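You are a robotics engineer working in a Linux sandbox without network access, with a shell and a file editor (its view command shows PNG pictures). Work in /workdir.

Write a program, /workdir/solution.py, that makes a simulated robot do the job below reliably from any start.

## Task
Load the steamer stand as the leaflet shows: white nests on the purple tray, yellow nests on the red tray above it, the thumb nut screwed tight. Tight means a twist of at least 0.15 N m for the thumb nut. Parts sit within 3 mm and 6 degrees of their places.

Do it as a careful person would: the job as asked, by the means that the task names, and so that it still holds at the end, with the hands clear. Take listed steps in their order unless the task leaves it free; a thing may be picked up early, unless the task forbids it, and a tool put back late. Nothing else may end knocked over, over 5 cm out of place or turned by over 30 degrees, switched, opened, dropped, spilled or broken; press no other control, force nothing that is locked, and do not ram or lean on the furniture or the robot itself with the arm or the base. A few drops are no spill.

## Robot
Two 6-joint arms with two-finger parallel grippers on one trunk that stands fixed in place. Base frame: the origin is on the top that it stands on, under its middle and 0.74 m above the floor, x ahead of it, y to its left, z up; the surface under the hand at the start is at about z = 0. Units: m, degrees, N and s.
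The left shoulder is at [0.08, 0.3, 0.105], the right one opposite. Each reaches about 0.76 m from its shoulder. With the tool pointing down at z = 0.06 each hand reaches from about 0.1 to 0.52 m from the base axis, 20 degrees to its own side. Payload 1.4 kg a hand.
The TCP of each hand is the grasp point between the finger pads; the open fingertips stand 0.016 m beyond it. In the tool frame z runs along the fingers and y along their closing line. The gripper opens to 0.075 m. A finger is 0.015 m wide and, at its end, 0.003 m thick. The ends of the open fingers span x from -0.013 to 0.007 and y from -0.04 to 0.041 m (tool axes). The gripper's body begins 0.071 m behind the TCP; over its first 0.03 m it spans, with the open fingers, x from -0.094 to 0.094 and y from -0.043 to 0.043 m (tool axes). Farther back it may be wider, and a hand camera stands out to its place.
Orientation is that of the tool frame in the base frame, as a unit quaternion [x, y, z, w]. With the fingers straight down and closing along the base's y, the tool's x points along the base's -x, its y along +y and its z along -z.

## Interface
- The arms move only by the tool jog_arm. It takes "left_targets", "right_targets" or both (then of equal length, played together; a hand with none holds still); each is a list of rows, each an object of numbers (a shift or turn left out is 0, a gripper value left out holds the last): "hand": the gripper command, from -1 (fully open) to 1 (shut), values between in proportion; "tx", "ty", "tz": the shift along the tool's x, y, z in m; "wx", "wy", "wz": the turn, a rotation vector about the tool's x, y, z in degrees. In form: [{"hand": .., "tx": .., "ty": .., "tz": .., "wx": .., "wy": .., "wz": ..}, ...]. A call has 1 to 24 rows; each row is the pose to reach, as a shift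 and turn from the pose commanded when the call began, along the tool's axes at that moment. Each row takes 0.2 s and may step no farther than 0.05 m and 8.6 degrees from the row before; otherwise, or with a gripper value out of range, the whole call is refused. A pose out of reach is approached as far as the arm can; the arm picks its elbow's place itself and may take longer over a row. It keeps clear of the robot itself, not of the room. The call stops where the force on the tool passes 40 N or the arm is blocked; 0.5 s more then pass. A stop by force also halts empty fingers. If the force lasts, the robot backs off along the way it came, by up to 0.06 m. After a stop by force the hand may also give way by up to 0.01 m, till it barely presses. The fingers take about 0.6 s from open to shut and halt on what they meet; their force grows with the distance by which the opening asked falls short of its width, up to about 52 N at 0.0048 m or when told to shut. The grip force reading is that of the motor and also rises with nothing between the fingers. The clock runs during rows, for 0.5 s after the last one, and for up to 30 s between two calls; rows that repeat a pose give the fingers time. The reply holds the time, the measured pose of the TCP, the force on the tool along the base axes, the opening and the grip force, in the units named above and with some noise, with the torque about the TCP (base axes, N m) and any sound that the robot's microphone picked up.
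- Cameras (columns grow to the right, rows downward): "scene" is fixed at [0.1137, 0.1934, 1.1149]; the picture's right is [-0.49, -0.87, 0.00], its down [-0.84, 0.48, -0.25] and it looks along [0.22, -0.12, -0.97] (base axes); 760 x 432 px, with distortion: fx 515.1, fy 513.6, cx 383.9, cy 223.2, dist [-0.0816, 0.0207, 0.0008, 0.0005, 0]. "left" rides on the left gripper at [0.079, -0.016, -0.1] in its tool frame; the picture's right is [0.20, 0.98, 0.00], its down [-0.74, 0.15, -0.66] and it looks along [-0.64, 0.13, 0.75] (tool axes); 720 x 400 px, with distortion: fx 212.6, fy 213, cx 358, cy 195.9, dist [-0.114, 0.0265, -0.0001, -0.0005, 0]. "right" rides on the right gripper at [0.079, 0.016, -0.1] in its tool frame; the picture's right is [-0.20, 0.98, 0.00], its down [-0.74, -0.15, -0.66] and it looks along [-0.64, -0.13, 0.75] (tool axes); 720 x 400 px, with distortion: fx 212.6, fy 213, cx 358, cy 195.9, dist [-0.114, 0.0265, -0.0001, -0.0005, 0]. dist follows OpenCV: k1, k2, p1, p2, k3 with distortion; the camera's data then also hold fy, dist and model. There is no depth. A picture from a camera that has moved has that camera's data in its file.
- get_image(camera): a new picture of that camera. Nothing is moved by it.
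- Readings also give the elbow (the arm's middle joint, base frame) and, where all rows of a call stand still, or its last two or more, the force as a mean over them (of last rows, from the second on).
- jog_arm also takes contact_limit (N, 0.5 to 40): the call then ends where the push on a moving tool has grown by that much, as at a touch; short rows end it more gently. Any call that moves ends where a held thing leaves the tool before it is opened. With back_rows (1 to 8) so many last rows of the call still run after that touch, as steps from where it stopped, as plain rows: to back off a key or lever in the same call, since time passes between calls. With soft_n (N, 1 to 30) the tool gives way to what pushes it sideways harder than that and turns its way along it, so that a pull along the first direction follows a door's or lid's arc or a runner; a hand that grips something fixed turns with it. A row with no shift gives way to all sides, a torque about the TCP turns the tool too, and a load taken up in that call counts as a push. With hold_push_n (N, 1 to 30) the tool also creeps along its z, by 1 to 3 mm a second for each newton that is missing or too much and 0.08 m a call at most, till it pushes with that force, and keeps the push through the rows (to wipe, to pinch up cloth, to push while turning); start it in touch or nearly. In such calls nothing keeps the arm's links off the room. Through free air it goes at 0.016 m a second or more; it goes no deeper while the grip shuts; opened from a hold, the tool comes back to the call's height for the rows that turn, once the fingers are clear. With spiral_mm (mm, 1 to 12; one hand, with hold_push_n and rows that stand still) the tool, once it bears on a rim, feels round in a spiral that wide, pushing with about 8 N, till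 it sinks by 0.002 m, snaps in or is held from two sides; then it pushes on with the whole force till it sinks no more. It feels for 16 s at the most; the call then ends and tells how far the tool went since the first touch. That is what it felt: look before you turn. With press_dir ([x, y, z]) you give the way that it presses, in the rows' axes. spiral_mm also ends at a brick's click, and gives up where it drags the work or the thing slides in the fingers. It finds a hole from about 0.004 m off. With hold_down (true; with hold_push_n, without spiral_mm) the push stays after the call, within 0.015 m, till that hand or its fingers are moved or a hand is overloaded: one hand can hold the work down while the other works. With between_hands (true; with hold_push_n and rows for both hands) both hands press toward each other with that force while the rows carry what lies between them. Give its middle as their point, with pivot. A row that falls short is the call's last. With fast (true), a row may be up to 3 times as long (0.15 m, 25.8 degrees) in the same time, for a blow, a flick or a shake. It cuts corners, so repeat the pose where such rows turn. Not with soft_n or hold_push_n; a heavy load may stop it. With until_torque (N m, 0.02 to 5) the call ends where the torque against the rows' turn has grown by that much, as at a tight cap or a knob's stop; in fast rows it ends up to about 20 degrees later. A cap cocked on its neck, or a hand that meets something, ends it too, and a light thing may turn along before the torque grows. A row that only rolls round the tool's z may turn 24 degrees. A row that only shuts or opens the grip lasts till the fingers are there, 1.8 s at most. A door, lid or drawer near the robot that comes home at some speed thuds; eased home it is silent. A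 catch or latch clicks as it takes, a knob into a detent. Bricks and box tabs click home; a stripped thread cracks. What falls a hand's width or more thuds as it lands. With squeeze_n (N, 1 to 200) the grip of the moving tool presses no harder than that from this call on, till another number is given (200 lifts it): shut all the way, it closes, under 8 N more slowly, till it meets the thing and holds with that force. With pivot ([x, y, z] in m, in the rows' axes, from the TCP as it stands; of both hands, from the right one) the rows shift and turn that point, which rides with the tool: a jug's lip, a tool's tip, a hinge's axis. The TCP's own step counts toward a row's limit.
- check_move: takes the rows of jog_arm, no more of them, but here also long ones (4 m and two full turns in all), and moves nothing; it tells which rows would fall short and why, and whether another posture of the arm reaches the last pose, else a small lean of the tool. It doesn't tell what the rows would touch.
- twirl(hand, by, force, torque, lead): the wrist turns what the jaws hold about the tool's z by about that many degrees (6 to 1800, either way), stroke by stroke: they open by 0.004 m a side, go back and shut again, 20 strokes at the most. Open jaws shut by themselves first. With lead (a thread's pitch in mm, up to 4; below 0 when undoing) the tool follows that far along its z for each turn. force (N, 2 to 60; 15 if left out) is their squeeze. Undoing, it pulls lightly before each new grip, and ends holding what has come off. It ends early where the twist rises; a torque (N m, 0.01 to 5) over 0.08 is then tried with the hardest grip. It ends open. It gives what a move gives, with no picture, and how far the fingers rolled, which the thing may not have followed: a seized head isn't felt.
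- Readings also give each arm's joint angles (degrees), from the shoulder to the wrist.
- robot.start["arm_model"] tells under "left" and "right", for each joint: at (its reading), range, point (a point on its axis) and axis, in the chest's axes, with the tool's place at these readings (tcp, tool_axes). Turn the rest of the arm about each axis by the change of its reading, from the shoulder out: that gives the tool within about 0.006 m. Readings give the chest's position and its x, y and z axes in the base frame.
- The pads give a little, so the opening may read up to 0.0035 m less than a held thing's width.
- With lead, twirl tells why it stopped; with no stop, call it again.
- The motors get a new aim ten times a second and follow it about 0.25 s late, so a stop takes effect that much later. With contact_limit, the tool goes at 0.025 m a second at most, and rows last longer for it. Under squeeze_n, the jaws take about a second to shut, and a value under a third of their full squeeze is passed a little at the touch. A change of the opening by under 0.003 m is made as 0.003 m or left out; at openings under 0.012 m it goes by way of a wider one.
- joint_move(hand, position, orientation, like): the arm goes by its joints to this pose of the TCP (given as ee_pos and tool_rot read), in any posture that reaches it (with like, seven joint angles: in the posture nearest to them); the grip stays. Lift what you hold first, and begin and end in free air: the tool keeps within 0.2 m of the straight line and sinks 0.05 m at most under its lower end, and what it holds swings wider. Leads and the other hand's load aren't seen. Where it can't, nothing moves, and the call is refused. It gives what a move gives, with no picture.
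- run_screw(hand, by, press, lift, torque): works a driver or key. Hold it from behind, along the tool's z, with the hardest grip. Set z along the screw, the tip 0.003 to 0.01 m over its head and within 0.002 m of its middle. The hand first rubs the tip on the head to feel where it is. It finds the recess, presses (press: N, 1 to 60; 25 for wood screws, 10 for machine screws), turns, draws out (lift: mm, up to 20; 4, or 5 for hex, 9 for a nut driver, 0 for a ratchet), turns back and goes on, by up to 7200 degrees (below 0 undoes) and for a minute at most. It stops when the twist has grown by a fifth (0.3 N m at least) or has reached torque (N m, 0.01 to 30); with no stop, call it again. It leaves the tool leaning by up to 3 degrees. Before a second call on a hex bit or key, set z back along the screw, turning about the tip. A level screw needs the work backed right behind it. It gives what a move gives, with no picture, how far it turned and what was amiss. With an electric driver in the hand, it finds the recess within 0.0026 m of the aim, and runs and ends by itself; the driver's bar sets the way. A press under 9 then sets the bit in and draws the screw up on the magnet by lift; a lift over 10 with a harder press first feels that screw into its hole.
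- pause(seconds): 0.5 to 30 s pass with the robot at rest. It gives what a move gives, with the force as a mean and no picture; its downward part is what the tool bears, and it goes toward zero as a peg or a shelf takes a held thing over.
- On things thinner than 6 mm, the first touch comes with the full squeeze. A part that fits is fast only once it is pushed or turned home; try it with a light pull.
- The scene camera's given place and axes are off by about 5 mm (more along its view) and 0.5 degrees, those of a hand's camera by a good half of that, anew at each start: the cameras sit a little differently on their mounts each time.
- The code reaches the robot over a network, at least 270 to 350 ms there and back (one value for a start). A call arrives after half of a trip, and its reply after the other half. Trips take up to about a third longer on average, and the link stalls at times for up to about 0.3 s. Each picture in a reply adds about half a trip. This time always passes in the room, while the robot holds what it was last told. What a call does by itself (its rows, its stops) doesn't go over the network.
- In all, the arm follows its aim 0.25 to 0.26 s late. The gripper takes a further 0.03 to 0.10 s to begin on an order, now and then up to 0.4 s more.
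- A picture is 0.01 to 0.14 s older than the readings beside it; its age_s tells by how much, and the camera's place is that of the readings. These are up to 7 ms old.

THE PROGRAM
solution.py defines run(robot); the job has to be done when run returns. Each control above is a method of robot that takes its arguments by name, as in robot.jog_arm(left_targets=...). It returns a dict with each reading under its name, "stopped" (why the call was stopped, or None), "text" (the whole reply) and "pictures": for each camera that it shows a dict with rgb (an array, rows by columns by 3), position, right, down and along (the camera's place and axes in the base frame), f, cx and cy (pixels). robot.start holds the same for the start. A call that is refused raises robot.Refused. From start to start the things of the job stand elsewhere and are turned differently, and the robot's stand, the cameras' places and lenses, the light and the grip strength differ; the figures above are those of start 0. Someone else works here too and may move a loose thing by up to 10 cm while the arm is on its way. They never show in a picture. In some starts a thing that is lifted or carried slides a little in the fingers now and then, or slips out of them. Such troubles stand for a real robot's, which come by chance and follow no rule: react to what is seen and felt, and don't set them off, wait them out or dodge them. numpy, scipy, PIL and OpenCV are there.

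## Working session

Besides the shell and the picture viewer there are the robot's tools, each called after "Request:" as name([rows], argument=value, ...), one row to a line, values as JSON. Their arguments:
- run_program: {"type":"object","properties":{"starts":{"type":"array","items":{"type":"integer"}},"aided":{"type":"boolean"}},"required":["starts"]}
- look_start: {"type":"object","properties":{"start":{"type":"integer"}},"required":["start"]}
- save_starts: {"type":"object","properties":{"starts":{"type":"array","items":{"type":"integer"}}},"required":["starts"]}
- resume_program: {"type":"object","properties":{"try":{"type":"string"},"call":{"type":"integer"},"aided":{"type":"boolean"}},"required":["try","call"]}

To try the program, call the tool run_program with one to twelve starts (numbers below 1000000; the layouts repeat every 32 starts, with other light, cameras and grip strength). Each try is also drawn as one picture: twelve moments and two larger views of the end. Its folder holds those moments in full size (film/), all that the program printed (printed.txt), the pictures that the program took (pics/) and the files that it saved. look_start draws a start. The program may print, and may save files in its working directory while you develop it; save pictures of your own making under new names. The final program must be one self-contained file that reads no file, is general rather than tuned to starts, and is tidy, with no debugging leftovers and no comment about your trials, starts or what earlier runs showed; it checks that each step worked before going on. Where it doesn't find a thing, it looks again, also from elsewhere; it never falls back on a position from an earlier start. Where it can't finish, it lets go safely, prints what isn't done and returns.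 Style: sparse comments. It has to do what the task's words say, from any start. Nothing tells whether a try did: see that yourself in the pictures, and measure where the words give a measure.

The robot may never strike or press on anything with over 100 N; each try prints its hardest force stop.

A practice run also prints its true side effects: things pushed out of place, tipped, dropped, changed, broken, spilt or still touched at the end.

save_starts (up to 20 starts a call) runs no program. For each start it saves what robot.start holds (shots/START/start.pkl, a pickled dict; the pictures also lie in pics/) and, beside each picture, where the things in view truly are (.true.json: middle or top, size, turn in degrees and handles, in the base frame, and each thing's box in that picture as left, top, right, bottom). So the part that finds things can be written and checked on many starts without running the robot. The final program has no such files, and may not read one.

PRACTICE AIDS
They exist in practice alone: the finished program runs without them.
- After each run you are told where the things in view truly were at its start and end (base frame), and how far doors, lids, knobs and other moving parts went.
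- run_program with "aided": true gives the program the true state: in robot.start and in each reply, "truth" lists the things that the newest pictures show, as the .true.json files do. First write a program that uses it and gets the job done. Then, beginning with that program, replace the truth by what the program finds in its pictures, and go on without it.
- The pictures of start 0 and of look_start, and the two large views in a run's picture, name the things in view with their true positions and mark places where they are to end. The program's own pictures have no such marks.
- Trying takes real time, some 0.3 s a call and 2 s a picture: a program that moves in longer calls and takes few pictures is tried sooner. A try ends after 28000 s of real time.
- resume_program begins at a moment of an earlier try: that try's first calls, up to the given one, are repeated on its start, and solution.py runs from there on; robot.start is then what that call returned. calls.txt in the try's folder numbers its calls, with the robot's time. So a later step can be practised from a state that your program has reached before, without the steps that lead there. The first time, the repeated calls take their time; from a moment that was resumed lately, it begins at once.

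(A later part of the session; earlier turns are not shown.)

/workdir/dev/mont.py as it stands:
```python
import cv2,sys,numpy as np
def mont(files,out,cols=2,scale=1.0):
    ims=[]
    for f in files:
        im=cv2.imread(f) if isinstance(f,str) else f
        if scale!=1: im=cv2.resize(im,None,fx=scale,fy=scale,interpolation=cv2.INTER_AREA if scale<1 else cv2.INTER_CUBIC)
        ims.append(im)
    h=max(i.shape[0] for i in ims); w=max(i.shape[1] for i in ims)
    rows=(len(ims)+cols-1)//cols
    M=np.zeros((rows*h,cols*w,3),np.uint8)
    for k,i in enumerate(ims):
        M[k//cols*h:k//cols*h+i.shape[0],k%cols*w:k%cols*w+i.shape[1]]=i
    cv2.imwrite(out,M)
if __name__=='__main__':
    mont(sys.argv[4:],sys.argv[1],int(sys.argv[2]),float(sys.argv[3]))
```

View /workdir/dev/m3.png

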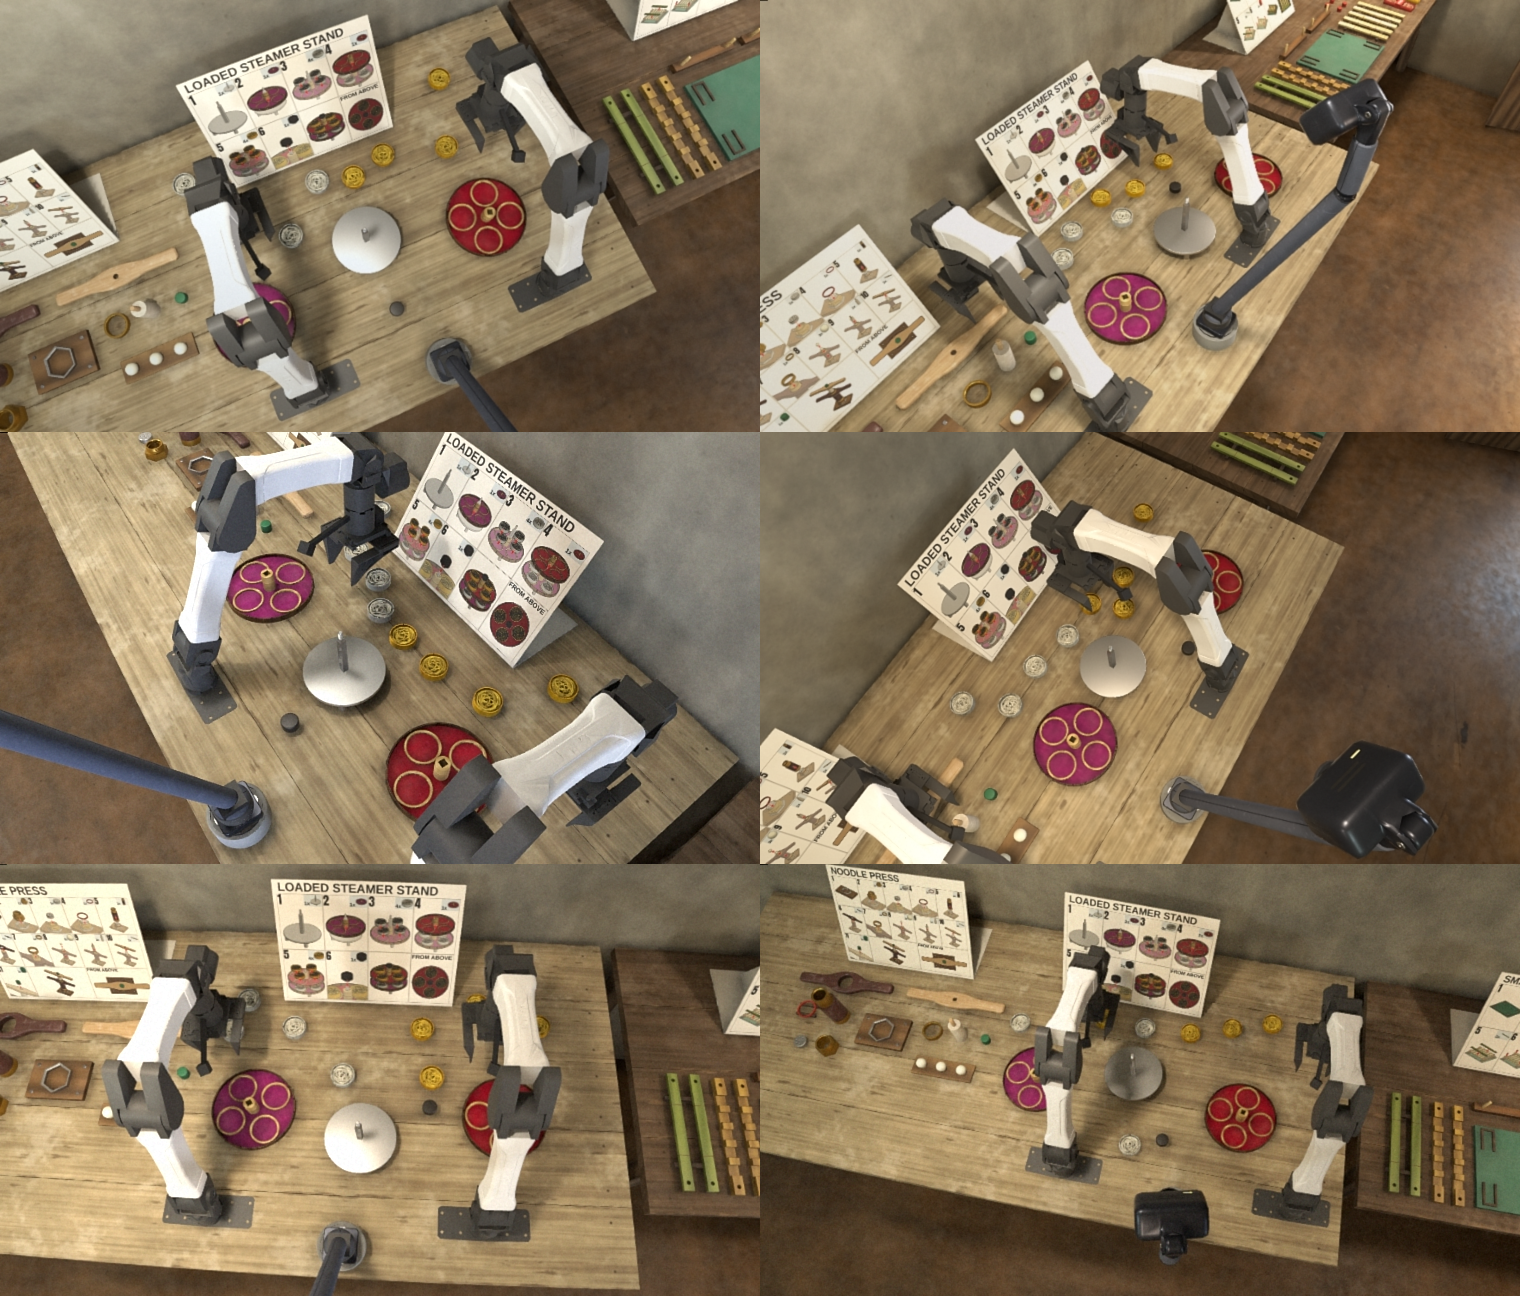

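```bash
cd /workdir; cat > dev/kin.py <<'E'
import numpy as np,pickle
from scipy.spatial.transform import Rotation as Rot
IDX=[0,1,3,4,5,6]
class Kin:
    def __init__(s,m,chest):
        s.q0=np.radians(np.array(m['at'])[IDX]); s.lim=np.radians(np.array(m['range'])[IDX])
        s.pt=np.array(m['point'])[IDX]+chest; s.ax=np.array(m['axis'])[IDX]; s.ax/=np.linalg.norm(s.ax,axis=1)[:,None]
        s.p=np.array(m['tcp'])+chest; s.R=Rot.from_matrix(np.array(m['tool_axes']).T).as_matrix()
    def fk(s,q,jac=False):
        R=np.eye(3);t=np.zeros(3);P=[];A=[]
        for i in range(6):
            P.append(R@s.pt[i]+t);A.append(R@s.ax[i])
            r=Rot.from_rotvec(s.ax[i]*(q[i]-s.q0[i])).as_matrix()
            t=t+R@(s.pt[i]-r@s.pt[i]);R=R@r
        p=R@s.p+t;R=R@s.R
        if not jac: return p,R
        P=np.array(P);A=np.array(A)
        return p,R,np.vstack([np.cross(A,p-P).T,A.T]),P
    def ik(s,p,R,q=None,clip=False):
        q=s.q0.copy() if q is None else q.copy()
        for it in range(60):
            p1,R1,J,_=s.fk(q,True)
            e=np.r_[p-p1,Rot.from_matrix(R@R1.T).as_rotvec()]
            if np.abs(e).max()<1e-6: break
            d=np.linalg.solve(J.T@J+1e-5*np.eye(6),J.T@e)
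            q+=d*min(1,0.4/np.abs(d).max())
            if clip: q=np.clip(q,s.lim[:,0],s.lim[:,1])
        return q,np.abs(e).max()
def toolR(az,tilt,roll=0):
    D=np.diag([-1.,1,-1])
    return Rot.from_euler('z',az,degrees=True).as_matrix()@Rot.from_euler('y',-tilt,degrees=True).as_matrix()@D@Rot.from_euler('z',roll,degrees=True).as_matrix()
if __name__=='__main__':
    d=pickle.load(open('/workdir/shots/0/start.pkl','rb'))
    K=Kin(d['arm_model']['left'],np.array(d['chest position']))
    print('max z for tilt (rows r)')
    tl=[0,3,6,10,15,20,30,45,60]
    print(tl)
    for r in np.arange(.12,.72,.04):
        row=[]
        for t in tl:
            ok=[]
            q=None
            for z in np.arange(0,.4,.005):
                q,e=K.ik(np.array([.06+r,.3,z]),toolR(0,t),q)
                if e<1e-4 and (q>K.lim[:,0]).all() and (q<K.lim[:,1]).all(): ok.append(z)
                if e>1e-4: q=None
            row.append('%.3f-%.3f'%(min(ok),max(ok)) if ok else '     -     ')
        print('%.2f'%r,*row)
E
python3 dev/kin.py
```

```text
max z for tilt (rows r)
[0, 3, 6, 10, 15, 20, 30, 45, 60]
0.12 0.000-0.155 0.000-0.165 0.000-0.170 0.000-0.180 0.000-0.195 0.000-0.210 0.000-0.240 0.030-0.310 0.135-0.390
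0.16 0.000-0.170 0.000-0.180 0.000-0.185 0.000-0.200 0.000-0.215 0.000-0.230 0.000-0.270 0.000-0.340 0.085-0.395
0.20 0.000-0.175 0.000-0.185 0.000-0.195 0.000-0.210 0.000-0.230 0.000-0.245 0.000-0.290 0.000-0.360 0.035-0.395
0.24 0.000-0.175 0.000-0.190 0.000-0.200 0.000-0.215 0.000-0.235 0.000-0.255 0.000-0.300 0.000-0.370 0.025-0.395
0.28 0.000-0.170 0.000-0.185 0.000-0.195 0.000-0.215 0.000-0.235 0.000-0.260 0.000-0.305 0.000-0.375 0.000-0.395
0.32 0.000-0.160 0.000-0.175 0.000-0.190 0.000-0.205 0.000-0.230 0.000-0.255 0.000-0.305 0.000-0.375 0.000-0.395
0.36 0.000-0.140 0.000-0.155 0.000-0.170 0.000-0.195 0.000-0.220 0.000-0.245 0.000-0.295 0.000-0.370 0.000-0.395
0.40 0.000-0.110 0.000-0.130 0.000-0.145 0.000-0.170 0.000-0.200 0.000-0.225 0.000-0.280 0.000-0.355 0.000-0.395
0.44 0.000-0.065 0.000-0.090 0.000-0.110 0.000-0.140 0.000-0.170 0.000-0.200 0.000-0.260 0.000-0.335 0.000-0.395
0.48      -      0.000-0.015 0.000-0.050 0.000-0.085 0.000-0.125 0.000-0.160 0.000-0.225 0.000-0.305 0.000-0.380
0.52      -           -           -           -      0.000-0.050 0.000-0.100 0.000-0.175 0.000-0.270 0.000-0.355
0.56      -           -           -           -           -           -      0.000-0.110 0.000-0.225 0.000-0.320
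0.60      -           -           -           -           -           -      0.000-0.010 0.000-0.170 0.000-0.280
0.64      -           -           -           -           -           -           -      0.000-0.090 0.000-0.225
0.68      -           -           -           -           -           -           -           -      0.000-0.150
```

```bash
cd /workdir; cat > dev/base.py <<'E'
import numpy as np, pickle, cv2
from scipy.spatial.transform import Rotation as Rot
IDX=[0,1,3,4,5,6]
def toolR(az,tilt,roll=0):
    D=np.diag([-1.,1,-1])
    return Rot.from_euler('z',az,degrees=True).as_matrix()@Rot.from_euler('y',-tilt,degrees=True).as_matrix()@D@Rot.from_euler('z',roll,degrees=True).as_matrix()
class Bot:
    def __init__(s,robot):
        s.r=robot; s.last=robot.start; s.log=[]
        s.cmd={h:s.pose(h) for h in ('left','right')}
    def pose(s,h): return np.array(s.last[h+'_ee_pos']),Rot.from_quat(s.last[h+'_tool_rot']).as_matrix()
    def call(s,n,**k):
        r=getattr(s.r,n)(**k); 
        if 'left_ee_pos' in r: s.last=r
        s.log.append((n,k,r)); return r
    def go(s,h,p,R,hand=None,step=.03,hold=0,**k):
        p0,R0=s.cmd[h]; d=R0.T@(np.array(p)-p0); w=Rot.from_matrix(R0.T@R).as_rotvec(degrees=True)
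        n=int(max(1,np.ceil(np.linalg.norm(d)/step),np.ceil(np.linalg.norm(w)/7)))
        if n+hold>24:
            s.go(h,(p0+p)/2,R0@Rot.from_rotvec(w/2,degrees=True).as_matrix(),hand,step); return s.go(h,p,R,hand,step,hold,**k)
        rows=[]
        for i in list(range(1,n+1))+[n]*hold:
            f=i/n; row=dict(zip(('tx','ty','tz','wx','wy','wz'),map(float,np.r_[d*f,w*f])))
            if hand is not None: row['hand']=hand
            rows.append(row)
        r=s.call('jog_arm',**{h+'_targets':rows},**k); s.cmd[h]=(np.array(p),R)
        pm,Rm=s.pose(h)
        print(h,'err',np.round((pm-p)*1000,1),np.round(Rot.from_matrix(Rm@R.T).as_rotvec(degrees=True),1),r['stopped'],'F',r[h+'_ft_force'],'q',r[h+'_joint angles'],list(r.get('pictures',{})))
        return r
    def snap(s,c): return s.call('get_image',camera=c)
    def save(s): pickle.dump(s.log,open('log.pkl','wb'))
E
cat dev/base.py > solution.py; cat >> solution.py <<'E'
def run(robot):
    b=Bot(robot)
    print([a for a in dir(robot) if not a.startswith('_')])
    r=b.go('left',[.36,.3,.2],toolR(0,20)); print(r['text']); print(r.keys())
    r=b.go('left',[.48,.16,.2],toolR(-15,35))
    r=b.snap('left'); print(r['text']); print(r.keys())
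    r=b.go('left',[.53,.13,.2],toolR(-15,45)); b.snap('left')
    r=b.go('left',[.53,.22,.2],toolR(-10,45)); b.snap('left')
    r=b.go('left',[.50,.03,.2],toolR(-25,45)); b.snap('left')
    r=b.go('left',[.36,.2,.22],toolR(-20,25)); b.snap('left')
    r=b.go('left',[.33,.09,.21],toolR(-35,20)); b.snap('left')
    r=b.go('left',[.28,.15,.18],toolR(-40,20)); b.snap('left')
    r=b.go('left',[.27,.17,.09],toolR(-45,25)); b.snap('left')
    r=b.go('left',[.27,.17,.16],toolR(-45,15));
    r=b.go('left',[.27,.38,.12],toolR(20,0)); b.snap('left')
    r=b.go('left',[.25,.38,.08],toolR(20,20)); b.snap('left')
    r=b.go('left',[.25,.38,.17],toolR(20,15));
    r=b.go('left',[.15,.06,.08],toolR(-70,0)); b.snap('left')
    r=b.go('left',[.15,.06,.17],toolR(-70,15));
    r=b.go('right',[.35,-.15,.2],toolR(0,15)); 
    r=b.go('left',[.3,.05,.24],toolR(-70,40)); b.snap('left'); b.snap('scene')
    r=b.go('right',[.35,-.15,.2],toolR(0,15,90)); b.snap('left'); b.snap('scene')
    r=b.call('check_move',left_targets=[{'tz':-.3}]); print(r)
    r=b.call('pause',seconds=1); print(r['text'])
    b.save()
E
```

```text
(no output)
```

Request:
run_program(starts=[20], aided=true)

```text
start 20: the program ran to its end; ended at 46 s after 35 calls; force stops 0; side effects: none; picture: runs/004_start20/film.png
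truly, at the start (base frame, m): steamer stand middle [0.326, 0.059, 0.074], turned -85.0 degrees; purple lined steaming tray middle [0.25, 0.375, 0.025], turned 89.0 degrees; white noodle nest middle [0.51, 0.111, 0.009], turned -146.0 degrees; white noodle nest middle [0.409, 0.218, 0.009], turned 8.0 degrees; white noodle nest middle [0.481, 0.323, 0.009], turned 142.0 degrees; white noodle nest middle [0.636, 0.414, 0.009], turned 84.0 degrees; red lined steaming tray middle [0.267, -0.23, 0.025], turned 159.0 degrees; yellow noodle nest middle [0.485, 0.025, 0.009], turned 92.0 degrees; yellow noodle nest middle [0.51, -0.063, 0.009], turned 127.0 degrees; yellow noodle nest middle [0.467, -0.217, 0.009], turned 151.0 degrees; yellow noodle nest middle [0.645, -0.282, 0.009], turned 9.0 degrees; thumb nut middle [0.151, 0.058, 0.012], turned 177.0 degrees; plunger cap middle [0.375, 0.51, 0.011], turned 90.0 degrees; stiff dough ball middle [0.265, 0.545, 0.023], turned 90.0 degrees; plunger peg middle [0.375, 0.585, 0.053], turned 90.0 degrees; steamer leaflet middle [0.671, 0.09, 0.133], turned -91.0 degrees
truly, at the end (base frame, m): steamer stand middle [0.333, -0.024, 0.074], turned -70.0 degrees; purple lined steaming tray middle [0.25, 0.375, 0.025], turned 89.0 degrees; white noodle nest middle [0.51, 0.111, 0.009], turned -146.0 degrees; white noodle nest middle [0.409, 0.218, 0.009], turned 8.0 degrees; white noodle nest middle [0.481, 0.323, 0.009], turned 142.0 degrees; white noodle nest middle [0.636, 0.414, 0.009], turned 84.0 degrees; red lined steaming tray middle [0.267, -0.23, 0.025], turned 159.0 degrees; yellow noodle nest middle [0.485, 0.025, 0.009], turned 92.0 degrees; yellow noodle nest middle [0.51, -0.063, 0.009], turned 127.0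 degrees; yellow noodle nest middle [0.467, -0.217, 0.009], turned 151.0 degrees; yellow noodle nest middle [0.645, -0.282, 0.009], turned 9.0 degrees; thumb nut middle [0.151, 0.058, 0.012], turned 177.0 degrees; steamer leaflet middle [0.671, 0.09, 0.133], turned -91.0 degrees
5, 0.375, 0.025], 'size': [0.196, 0.196, 0.05], 'yaw': 89.0, 'tilt': 0, 'foot_top_z': [0.0, 0.05]}, {'name': 'white noodle nest', 'centre': [0.51, 0.111, 0.009], 'size': [0.056, 0.056, 0.018], 'yaw': -146.0, 'tilt': 0, 'foot_top_z': [0.0, 0.018]}, {'name': 'white noodle nest', 'centre': [0.409, 0.218, 0.009], 'size': [0.056, 0.056, 0.018], 'yaw': 8.0, 'tilt': 0, 'foot_top_z': [0.0, 0.018]}, {'name': 'white noodle nest', 'centre': [0.481, 0.323, 0.009], 'size': [0.056, 0.056, 0.018], 'yaw': 142.0, 'tilt': 0, 'foot_top_z': [0.0, 0.018]}, {'name': 'white noodle nest', 'centre': [0.636, 0.414, 0.009], 'size': [0.056, 0.056, 0.018], 'yaw': 84.0, 'tilt': 0, 'foot_top_z': [0.0, 0.018]}, {'name': 'red lined steaming tray', 'centre': [0.267, -0.23, 0.025], 'size': [0.196, 0.196, 0.05], 'yaw': 159.0, 'tilt': 0, 'foot_top_z': [0.0, 0.05]}, {'name': 'yellow noodle nest', 'centre': [0.485, 0.025, 0.009], 'size': [0.056, 0.056, 0.018], 'yaw': 92.0, 'tilt': 0, 'foot_top_z': [0.0, 0.018]}, {'name': 'yellow noodle nest', 'centre': [0.51, -0.063, 0.009], 'size': [0.056, 0.056, 0.018], 'yaw': 127.0, 'tilt': 0, 'foot_top_z': [0.0, 0.018]}, {'name': 'yellow noodle nest', 'centre': [0.467, -0.217, 0.009], 'size': [0.056, 0.056, 0.018], 'yaw': 151.0, 'tilt': 0, 'foot_top_z': [0.0, 0.018]}, {'name': 'yellow noodle nest', 'centre': [0.645, -0.282, 0.009], 'size': [0.056, 0.056, 0.018], 'yaw': 9.0, 'tilt': 0, 'foot_top_z': [0.0, 0.018]}, {'name': 'thumb nut', 'centre': [0.151, 0.058, 0.012], 'size': [0.034, 0.034, 0.024],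 'yaw': 177.0, 'tilt': 0, 'foot_top_z': [0.0, 0.024]}, {'name': 'steamer leaflet', 'centre': [0.671, 0.09, 0.133], 'size': [0.42, 0.193, 0.265], 'yaw': -91.0, 'tilt': 0, 'foot_top_z': [0.0, 0.265]}], 'pictures': {}}
t: 45.8
left_ee_pos: [0.2938, 0.0546, 0.2362]
left_tool_rot: [0.538, 0.775, -0.192, 0.271]
left_ft_force: [-2.4, 1.2, -2.9]
left_mean force: [-2.8, 1.21, -2.76]
left_moment: [0.04, 0.02, -0.01]
left_width: 0.0749
left_grip_force: 0.0
left_joint angles: [40.5, -5.0, 0.0, 88.9, 61.2, 72.0, -23.4]
left_elbow: [0.058, 0.3022, 0.368]
right_ee_pos: [0.351, -0.1502, 0.1982]
right_tool_rot: [0.698, 0.705, 0.085, 0.091]
right_ft_force: [2.9, 1.1, 3.0]
right_mean force: [2.91, 1.26, 2.55]
right_moment: [-0.03, 0.06, 0.01]
right_width: 0.0749
right_grip_force: 0.1
right_joint angles: [23.2, -1.9, 0.0, 91.2, 77.7, 96.1, 111.9]
right_elbow: [0.0699, -0.2959, 0.369]
chest position: [-0.0001, 0.0, 0.105]
chest axes: [[1.0, 0.0, 0.0], [0.0, 1.0, 0.0], [0.0, 0.0, 1.0]]
```

```bash
cd /workdir/runs/004_start20; ls . pics; cut -c1-260 printed.txt | head -90; head -5 calls.txt | cut -c1-200
```

```text
.:
calls.txt
film
film.png
log.pkl
pics
printed.txt
solution.py

pics:
000_left.json
000_left.png
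000_right.json
000_right.png
000_scene.json
000_scene.png
003_left.json
003_left.png
006_left.json
006_left.png
008_left.json
008_left.png
010_left.json
010_left.png
013_left.json
013_left.png
015_left.json
015_left.png
017_left.json
017_left.png
020_left.json
020_left.png
023_left.json
023_left.png
026_left.json
026_left.png
030_left.json
030_left.png
035_left.json
035_left.png
036_scene.json
036_scene.png
038_left.json
038_left.png
039_scene.json
039_scene.png
['Refused', 'start']
left err [-0.9 -3.  -0.7] [-0.6  1.  -0.1] None F [4.3, 0.2, 2.9] q [0.3, 0.1, 0.0, 87.1, 73.7, 89.5, 0.4] []
t: 1.8
left_ee_pos: [0.3591, 0.297, 0.1993]
left_tool_rot: [0.0, 0.986, -0.005, 0.165]
left_ft_force: [4.3, 0.2, 2.9]
left_moment: [-0.09, 0.08, 0.03]
left_width: 0.0749
left_grip_force: 0.1
left_joint angles: [0.3, 0.1, 0.0, 87.1, 73.7, 89.5, 0.4]
left_elbow: [0.08, 0.3, 0.3692]
right_ee_pos: [0.3983, -0.2943, 0.1218]
right_tool_rot: [0.002, 1.0, 0.005, -0.011]
right_ft_force: [0.8, 0.2, 0.1]
right_moment: [0.0, -0.02, 0.0]
right_width: 0.0749
right_grip_force: 0.1
right_joint angles: [0.5, 26.1, 0.0, 73.4, 81.8, 89.4, 0.8]
right_elbow: [0.196, -0.299, 0.3423]
left joints allow a turn about the tool's z of: [120.0, -120.0]
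chest position: [-0.0001, 0.0, 0.105]
chest axes: [[1.0, 0.0, 0.0], [0.0, 1.0, 0.0], [0.0, 0.0, 1.0]]
dict_keys(['stopped', 'text', 't', 'left_ee_pos', 'left_tool_rot', 'left_ft_force', 'left_moment', 'left_width', 'left_grip_force', 'left_joint angles', 'left_elbow', 'right_ee_pos', 'right_tool_rot', 'right_ft_force', 'right_moment', 'right_width', 'right_gri
left err [-8.8  1.8 -1. ] [-0.   1.5 -0.4] None F [-4.6, 1.6, -4.0] q [18.9, 16.3, 0.0, 72.5, 57.7, 91.6, 3.2] []
taken
dict_keys(['stopped', 'text', 'taken', 'truth', 'pictures'])
left err [-10.7   5.   -0.4] [ 0.3  1.8 -0.7] None F [-2.2, 1.3, -1.6] q [20.5, 19.7, 0.0, 72.3, 44.9, 93.2, 3.7] []
left err [-0.1  1.  -6.6] [0.4 1.5 1. ] None F [5.5, -0.7, 2.6] q [9.7, 16.2, 0.0, 78.6, 41.7, 90.7, 0.5] []
left err [-1.3 -0.9  5.1] [-1.  -0.9 -0.8] None F [-5.1, 3.8, -3.4] q [32.7, 23.9, 0.0, 66.9, 43.1, 94.6, 5.2] []
left err [ 7.5 -3.7  0.6] [-0.2 -1.3  0.7] None F [2.2, -2.4, 1.3] q [18.7, 0.1, 0.0, 83.6, 70.0, 90.0, -0.6] []
left err [-0.8  0.7 -1.1] [-0.9 -0.4 -0.6] None F [-2.8, 2.7, -4.4] q [37.7, 8.3, 0.0, 76.2, 74.6, 90.3, 2.1] []
left err [-3.2  2.6  0.1] [1.1 0.9 1.1] None F [1.0, -1.3, 2.4] q [34.1, -8.4, 0.0, 99.4, 70.5, 88.6, -4.6] []
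left err [-7.   4.1 -2.2] [1.4 2.  0.6] None F [2.2, -2.0, 1.8] q [30.2, -17.9, 0.0, 128.3, 47.8, 84.3, -12.9] []
left err [ 5.4 -3.7 -0.6] [-1.8 -2.2 -0.3] None F [-1.2, 1.6, -3.2] q [31.6, -10.2, 0.0, 105.6, 67.3, 86.1, -13.2] []
left err [-1.3 -2.5 -2.2] [-0.3 -0.3 -1.2] None F [-2.9, -1.3, -2.8] q [-20.4, -1.3, 0.0, 107.5, 73.6, 89.6, -1.6] []
left err [-0.3 -0.4  1.5] [-0.1  1.1  0.2] None F [3.3, -0.7, 1.4] q [-22.7, -22.6, 0.0, 132.2, 51.5, 89.5, -2.3] []
left err [ 7.1  2.3 -1. ] [ 1.  -2.2  0.1] None F [-1.2, -2.5, -2.9] q [-22.7, -18.3, 0.0, 109.3, 71.5, 89.4, -2.6] []
left err [-1.1  6.6 -0.8] [ 0.6 -0.3  1.3] None F [-0.4, 2.8, -1.4] q [69.4, 6.2, 0.0, 108.7, 65.7, 90.5, 0.7] []
left err [ 2.1 -2.6 -4.7] [-0.  -0.1  0.5] None F [0.4, 0.1, -1.4] q [69.3, -6.4, 0.0, 100.7, 70.7, 90.1, -0.2] []
right err [-0.6  1.9 -9.6] [0.3 1.8 1.5] None F [-0.5, 0.2, -2.4] q [27.2, 11.7, 0.0, 75.7, 80.6, 95.5, 25.1] []
left err [-5.8  7.1 -5.6] [1.7 0.7 1.3] None F [-3.0, 1.0, -1.4] q [40.5, -5.1, 0.0, 89.1, 61.3, 73.0, -22.7] []
right err [-0.5 -0.2 -2.3] [-1.   0.8  1.8] None F [2.8, 0.7, 2.4] q [23.2, -1.9, 0.0, 91.1, 77.8, 96.1, 110.5] []
{'stopped': None, 'text': 'left hand would fall short: row 1 (row 1: joint 4 at its end (1 is at the shoulder); short by 0.185 m and 0.0 degrees; no clear posture reaches the last pose from here)', 'left hand would fall short': 'row 1 (row 1: joint 4 at its en
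t: 45.8
left_ee_pos: [0.2938, 0.0546, 0.2362]
left_tool_rot: [0.538, 0.775, -0.192, 0.271]
left_ft_force: [-2.4, 1.2, -2.9]
left_mean force: [-2.8, 1.21, -2.76]
left_moment: [0.04, 0.02, -0.01]
left_width: 0.0749
left_grip_force: 0.0
left_joint angles: [40.5, -5.0, 0.0, 88.9, 61.2, 72.0, -23.4]
left_elbow: [0.058, 0.3022, 0.368]
right_ee_pos: [0.351, -0.1502, 0.1982]
right_tool_rot: [0.698, 0.705, 0.085, 0.091]
right_ft_force: [2.9, 1.1, 3.0]
right_mean force: [2.91, 1.26, 2.55]
right_moment: [-0.03, 0.06, 0.01]
right_width: 0.0749
right_grip_force: 0.1
right_joint angles: [23.2, -1.9, 0.0, 91.2, 77.7, 96.1, 111.9]
right_elbow: [0.0699, -0.2959, 0.369]
chest position: [-0.0001, 0.0, 0.105]
chest axes: [[1.0, 0.0, 0.0], [0.0, 1.0, 0.0], [0.0, 0.0, 1.0]]
1 1.8 s jog_arm
2 4.1 s jog_arm
3 4.5 s get_image
4 5.9 s jog_arm
5 6.2 s get_image
```

View /workdir/runs/004_start20/film.png

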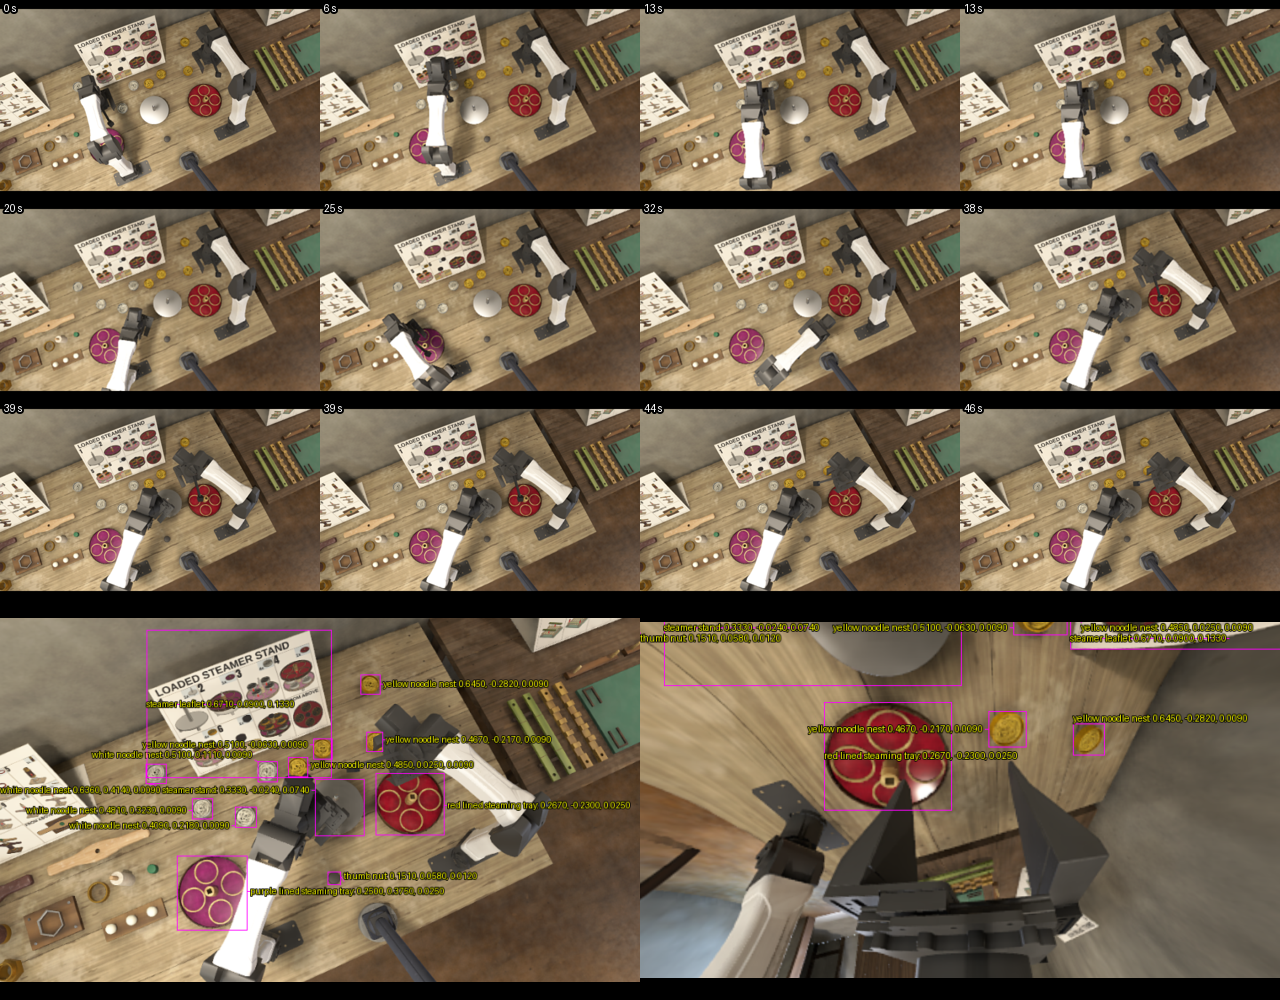

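```bash
cd /workdir/runs/004_start20/pics; python3 -c "
import cv2,sys
sys.path.insert(0,'/workdir/dev')
from mont import mont
mont([cv2.rotate(cv2.imread(f'{n:03d}_left.png'),cv2.ROTATE_180) for n in (3,6,8,10)],'/workdir/dev/m1.png',2,1.3)
mont([cv2.rotate(cv2.imread(f'{n:03d}_left.png'),cv2.ROTATE_180) for n in (13,15,17,20,23,26,30,35)],'/workdir/dev/m2.png',2,1.1)
"; python3 -c "
import pickle
L=pickle.load(open('../log.pkl','rb'))
for i,(n,k,r) in enumerate(L):
    print(i+1,n,r.get('t'),r.get('left_ee_pos'),[(t['centre'],t['yaw']) for t in r.get('truth',[]) if t['name']=='steamer stand'])
"
```

```text
1 jog_arm 1.8 [0.3591, 0.297, 0.1993] [([0.326, 0.059, 0.074], -85.0)]
2 jog_arm 4.1 [0.4712, 0.1618, 0.199] [([0.326, 0.059, 0.074], -85.0)]
3 get_image None None [([0.326, 0.059, 0.074], -85.0)]
4 jog_arm 5.9 [0.5193, 0.135, 0.1996] [([0.326, 0.059, 0.074], -85.0)]
5 get_image None None [([0.326, 0.059, 0.074], -85.0)]
6 jog_arm 7.7 [0.5299, 0.221, 0.1934] [([0.326, 0.059, 0.074], -85.0)]
7 get_image None None [([0.326, 0.059, 0.074], -85.0)]
8 jog_arm 10.4 [0.4987, 0.0291, 0.2051] [([0.326, 0.059, 0.074], -85.0)]
9 get_image None None [([0.326, 0.059, 0.074], -85.0)]
10 jog_arm 13.3 [0.3675, 0.1963, 0.2206] [([0.326, 0.059, 0.074], -85.0)]
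11 get_image None None [([0.326, 0.059, 0.074], -85.0)]
12 jog_arm 15.6 [0.3292, 0.0907, 0.2089] [([0.33, -0.006, 0.074], -70.0)]
13 get_image None None [([0.333, -0.024, 0.074], -70.0)]
14 jog_arm 17.5 [0.2768, 0.1526, 0.1801] [([0.333, -0.024, 0.074], -70.0)]
15 get_image None None [([0.333, -0.024, 0.074], -70.0)]
16 jog_arm 19.6 [0.263, 0.1741, 0.0878] [([0.333, -0.024, 0.074], -70.0)]
17 get_image None None [([0.333, -0.024, 0.074], -70.0)]
18 jog_arm 21.6 [0.2754, 0.1663, 0.1594] [([0.333, -0.024, 0.074], -70.0)]
19 jog_arm 24.4 [0.2687, 0.3775, 0.1178] [([0.333, -0.024, 0.074], -70.0)]
20 get_image None None [([0.333, -0.024, 0.074], -70.0)]
21 jog_arm 26.7 [0.2497, 0.3796, 0.0815] [([0.333, -0.024, 0.074], -70.0)]
22 get_image None None [([0.333, -0.024, 0.074], -70.0)]
23 jog_arm 28.6 [0.2571, 0.3823, 0.169] [([0.333, -0.024, 0.074], -70.0)]
24 jog_arm 32.2 [0.1489, 0.0666, 0.0792] [([0.333, -0.024, 0.074], -70.0)]
25 get_image None None [([0.333, -0.024, 0.074], -70.0)]
26 jog_arm 34.1 [0.1521, 0.0574, 0.1653] [([0.333, -0.024, 0.074], -70.0)]
27 jog_arm 36.1 [0.1512, 0.0591, 0.1653] [([0.333, -0.024, 0.074], -70.0)]
28 jog_arm 38.2 [0.2942, 0.0571, 0.2344] [([0.333, -0.024, 0.074], -70.0)]
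29 get_image None None [([0.333, -0.024, 0.074], -70.0)]
30 get_image None None [([0.333, -0.024, 0.074], -70.0)]
31 jog_arm 42.8 [0.2936, 0.0546, 0.2358] [([0.333, -0.024, 0.074], -70.0)]
32 get_image None None [([0.333, -0.024, 0.074], -70.0)]
33 get_image None None [([0.333, -0.024, 0.074], -70.0)]
34 check_move None None [([0.333, -0.024, 0.074], -70.0)]
35 pause 45.8 [0.2938, 0.0546, 0.2362] [([0.333, -0.024, 0.074], -70.0)]
```

View /workdir/dev/m1.png

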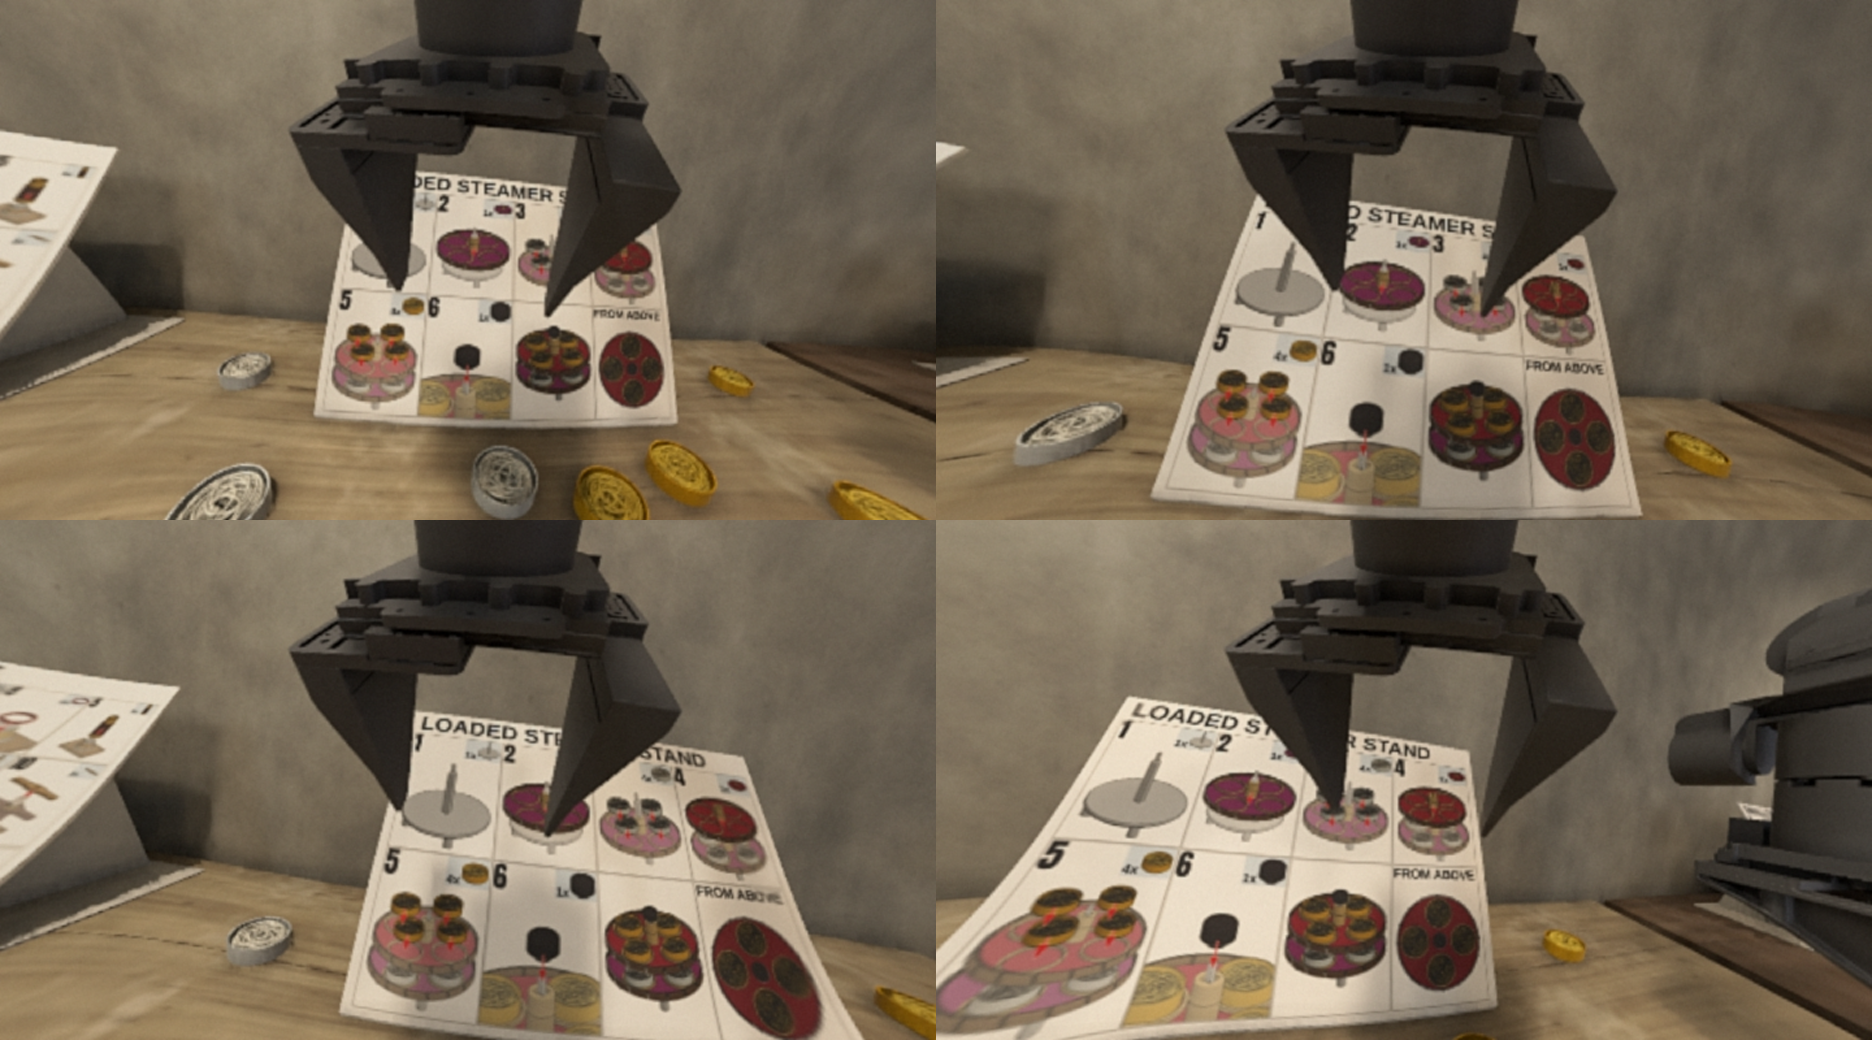

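View /workdir/dev/m2.png

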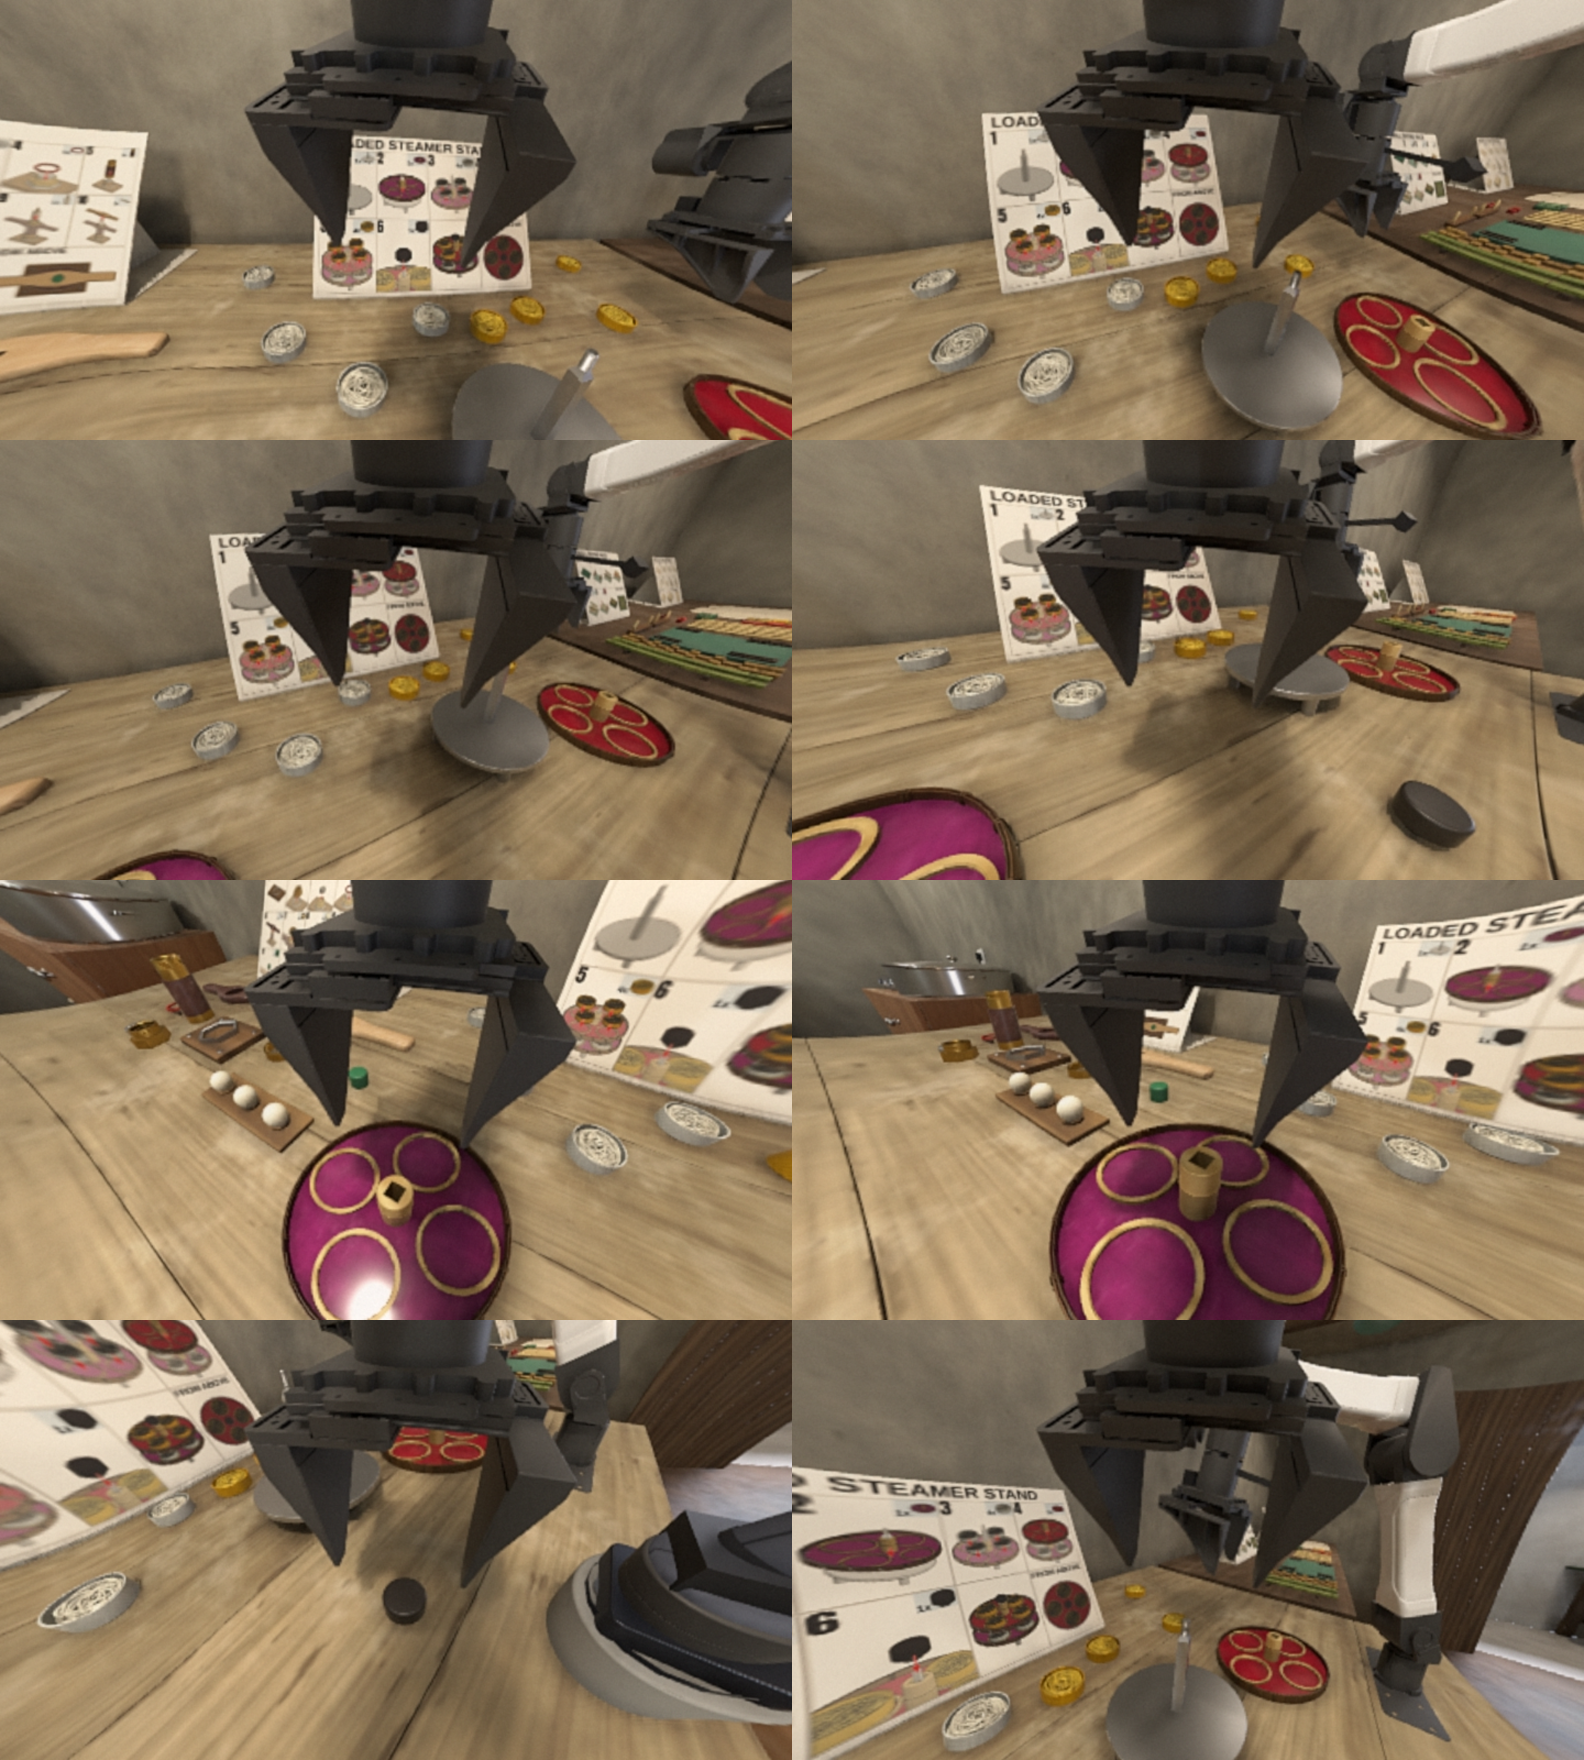

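```bash
cd /workdir; cat dev/base.py > solution.py; cat >> solution.py <<'E'
def find(r,n): return [np.array(t['centre']) for t in r['truth'] if t['name'].startswith(n)]
def view(b,h,tgt,dist,az,tilt,up=0,roll=0):
    R=toolR(az,tilt,roll); sg=1 if h=='left' else -1
    c=np.array([.079,-.016*sg,-.1]); al=np.array([-.64,.13*sg,.75]); dn=np.array([-.74,.15*sg,-.66])
    d=al*np.cos(np.radians(up))-dn*np.sin(np.radians(up))
    p=np.array(tgt)-R@(c+d*dist); print('tcp',np.round(p,3))
    b.go(h,p,R,hold=1); b.snap(h)
def run(robot):
    b=Bot(robot)
    b.go('left',[.36,.3,.2],toolR(0,20))
    r=b.go('left',[.33,.09,.21],toolR(-35,20)); r=b.call('pause',seconds=2); r=b.snap('left')
    s=find(r,'steamer stand')[0]; s[2]=.13
    view(b,'left',s,.13,-50,20,25)
    view(b,'left',s,.11,-50,12,30)
    view(b,'left',s,.12,-25,15,25)
    view(b,'left',s,.12,-80,15,25)
    b.go('left',[.25,.12,.2],toolR(-45,25))
    b.go('left',[.27,.07,.1],toolR(-45,30)); b.snap('left')
    b.go('left',[.27,.10,.045],toolR(-45,40)); b.snap('left')
    b.go('left',[.25,.12,.2],toolR(-45,25))
    t=np.array([.25,.375,.02])
    b.go('left',[.27,.36,.17],toolR(20,10));
    view(b,'left',t,.17,20,-10,15)
    view(b,'left',t,.15,60,0,15)
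    view(b,'left',t,.14,-20,10,15)
    b.go('left',[.25,.375,.1],toolR(20,25));
    b.go('left',[.25,.375,.045],toolR(20,30)); b.snap('left')
    b.go('left',[.25,.375,.045],toolR(20,45)); b.snap('left')
    b.go('left',[.25,.375,.12],toolR(20,15));
    b.go('left',[.409,.218,.08],toolR(-10,10)); b.snap('left')
    b.go('left',[.409,.218,.03],toolR(-10,10)); b.snap('left')
    b.go('left',[.409,.218,.03],toolR(-10,35)); b.snap('left')
    b.go('left',[.3,.218,.17],toolR(-10,15));
    b.go('left',[.151,.058,.1],toolR(-60,0));
    b.go('left',[.151,.058,.03],toolR(-60,0));b.snap('left')
    b.go('left',[.151,.058,.03],toolR(-60,30));b.snap('left')
    b.go('left',[.151,.158,.17],toolR(-60,15));
    b.go('left',[.3,.25,.2],toolR(-90,40));
    b.go('right',[.3,-.1,.25],toolR(45,40));
    b.go('left',[.3,.1,.25],toolR(-80,45)); b.snap('left'); b.snap('right')
    b.go('right',[.3,-.1,.25],toolR(0,25,0)); b.snap('left')
    b.go('right',[.3,-.1,.25],toolR(0,25,-90)); b.snap('left')
    b.save()
E
```

```text
(no output)
```

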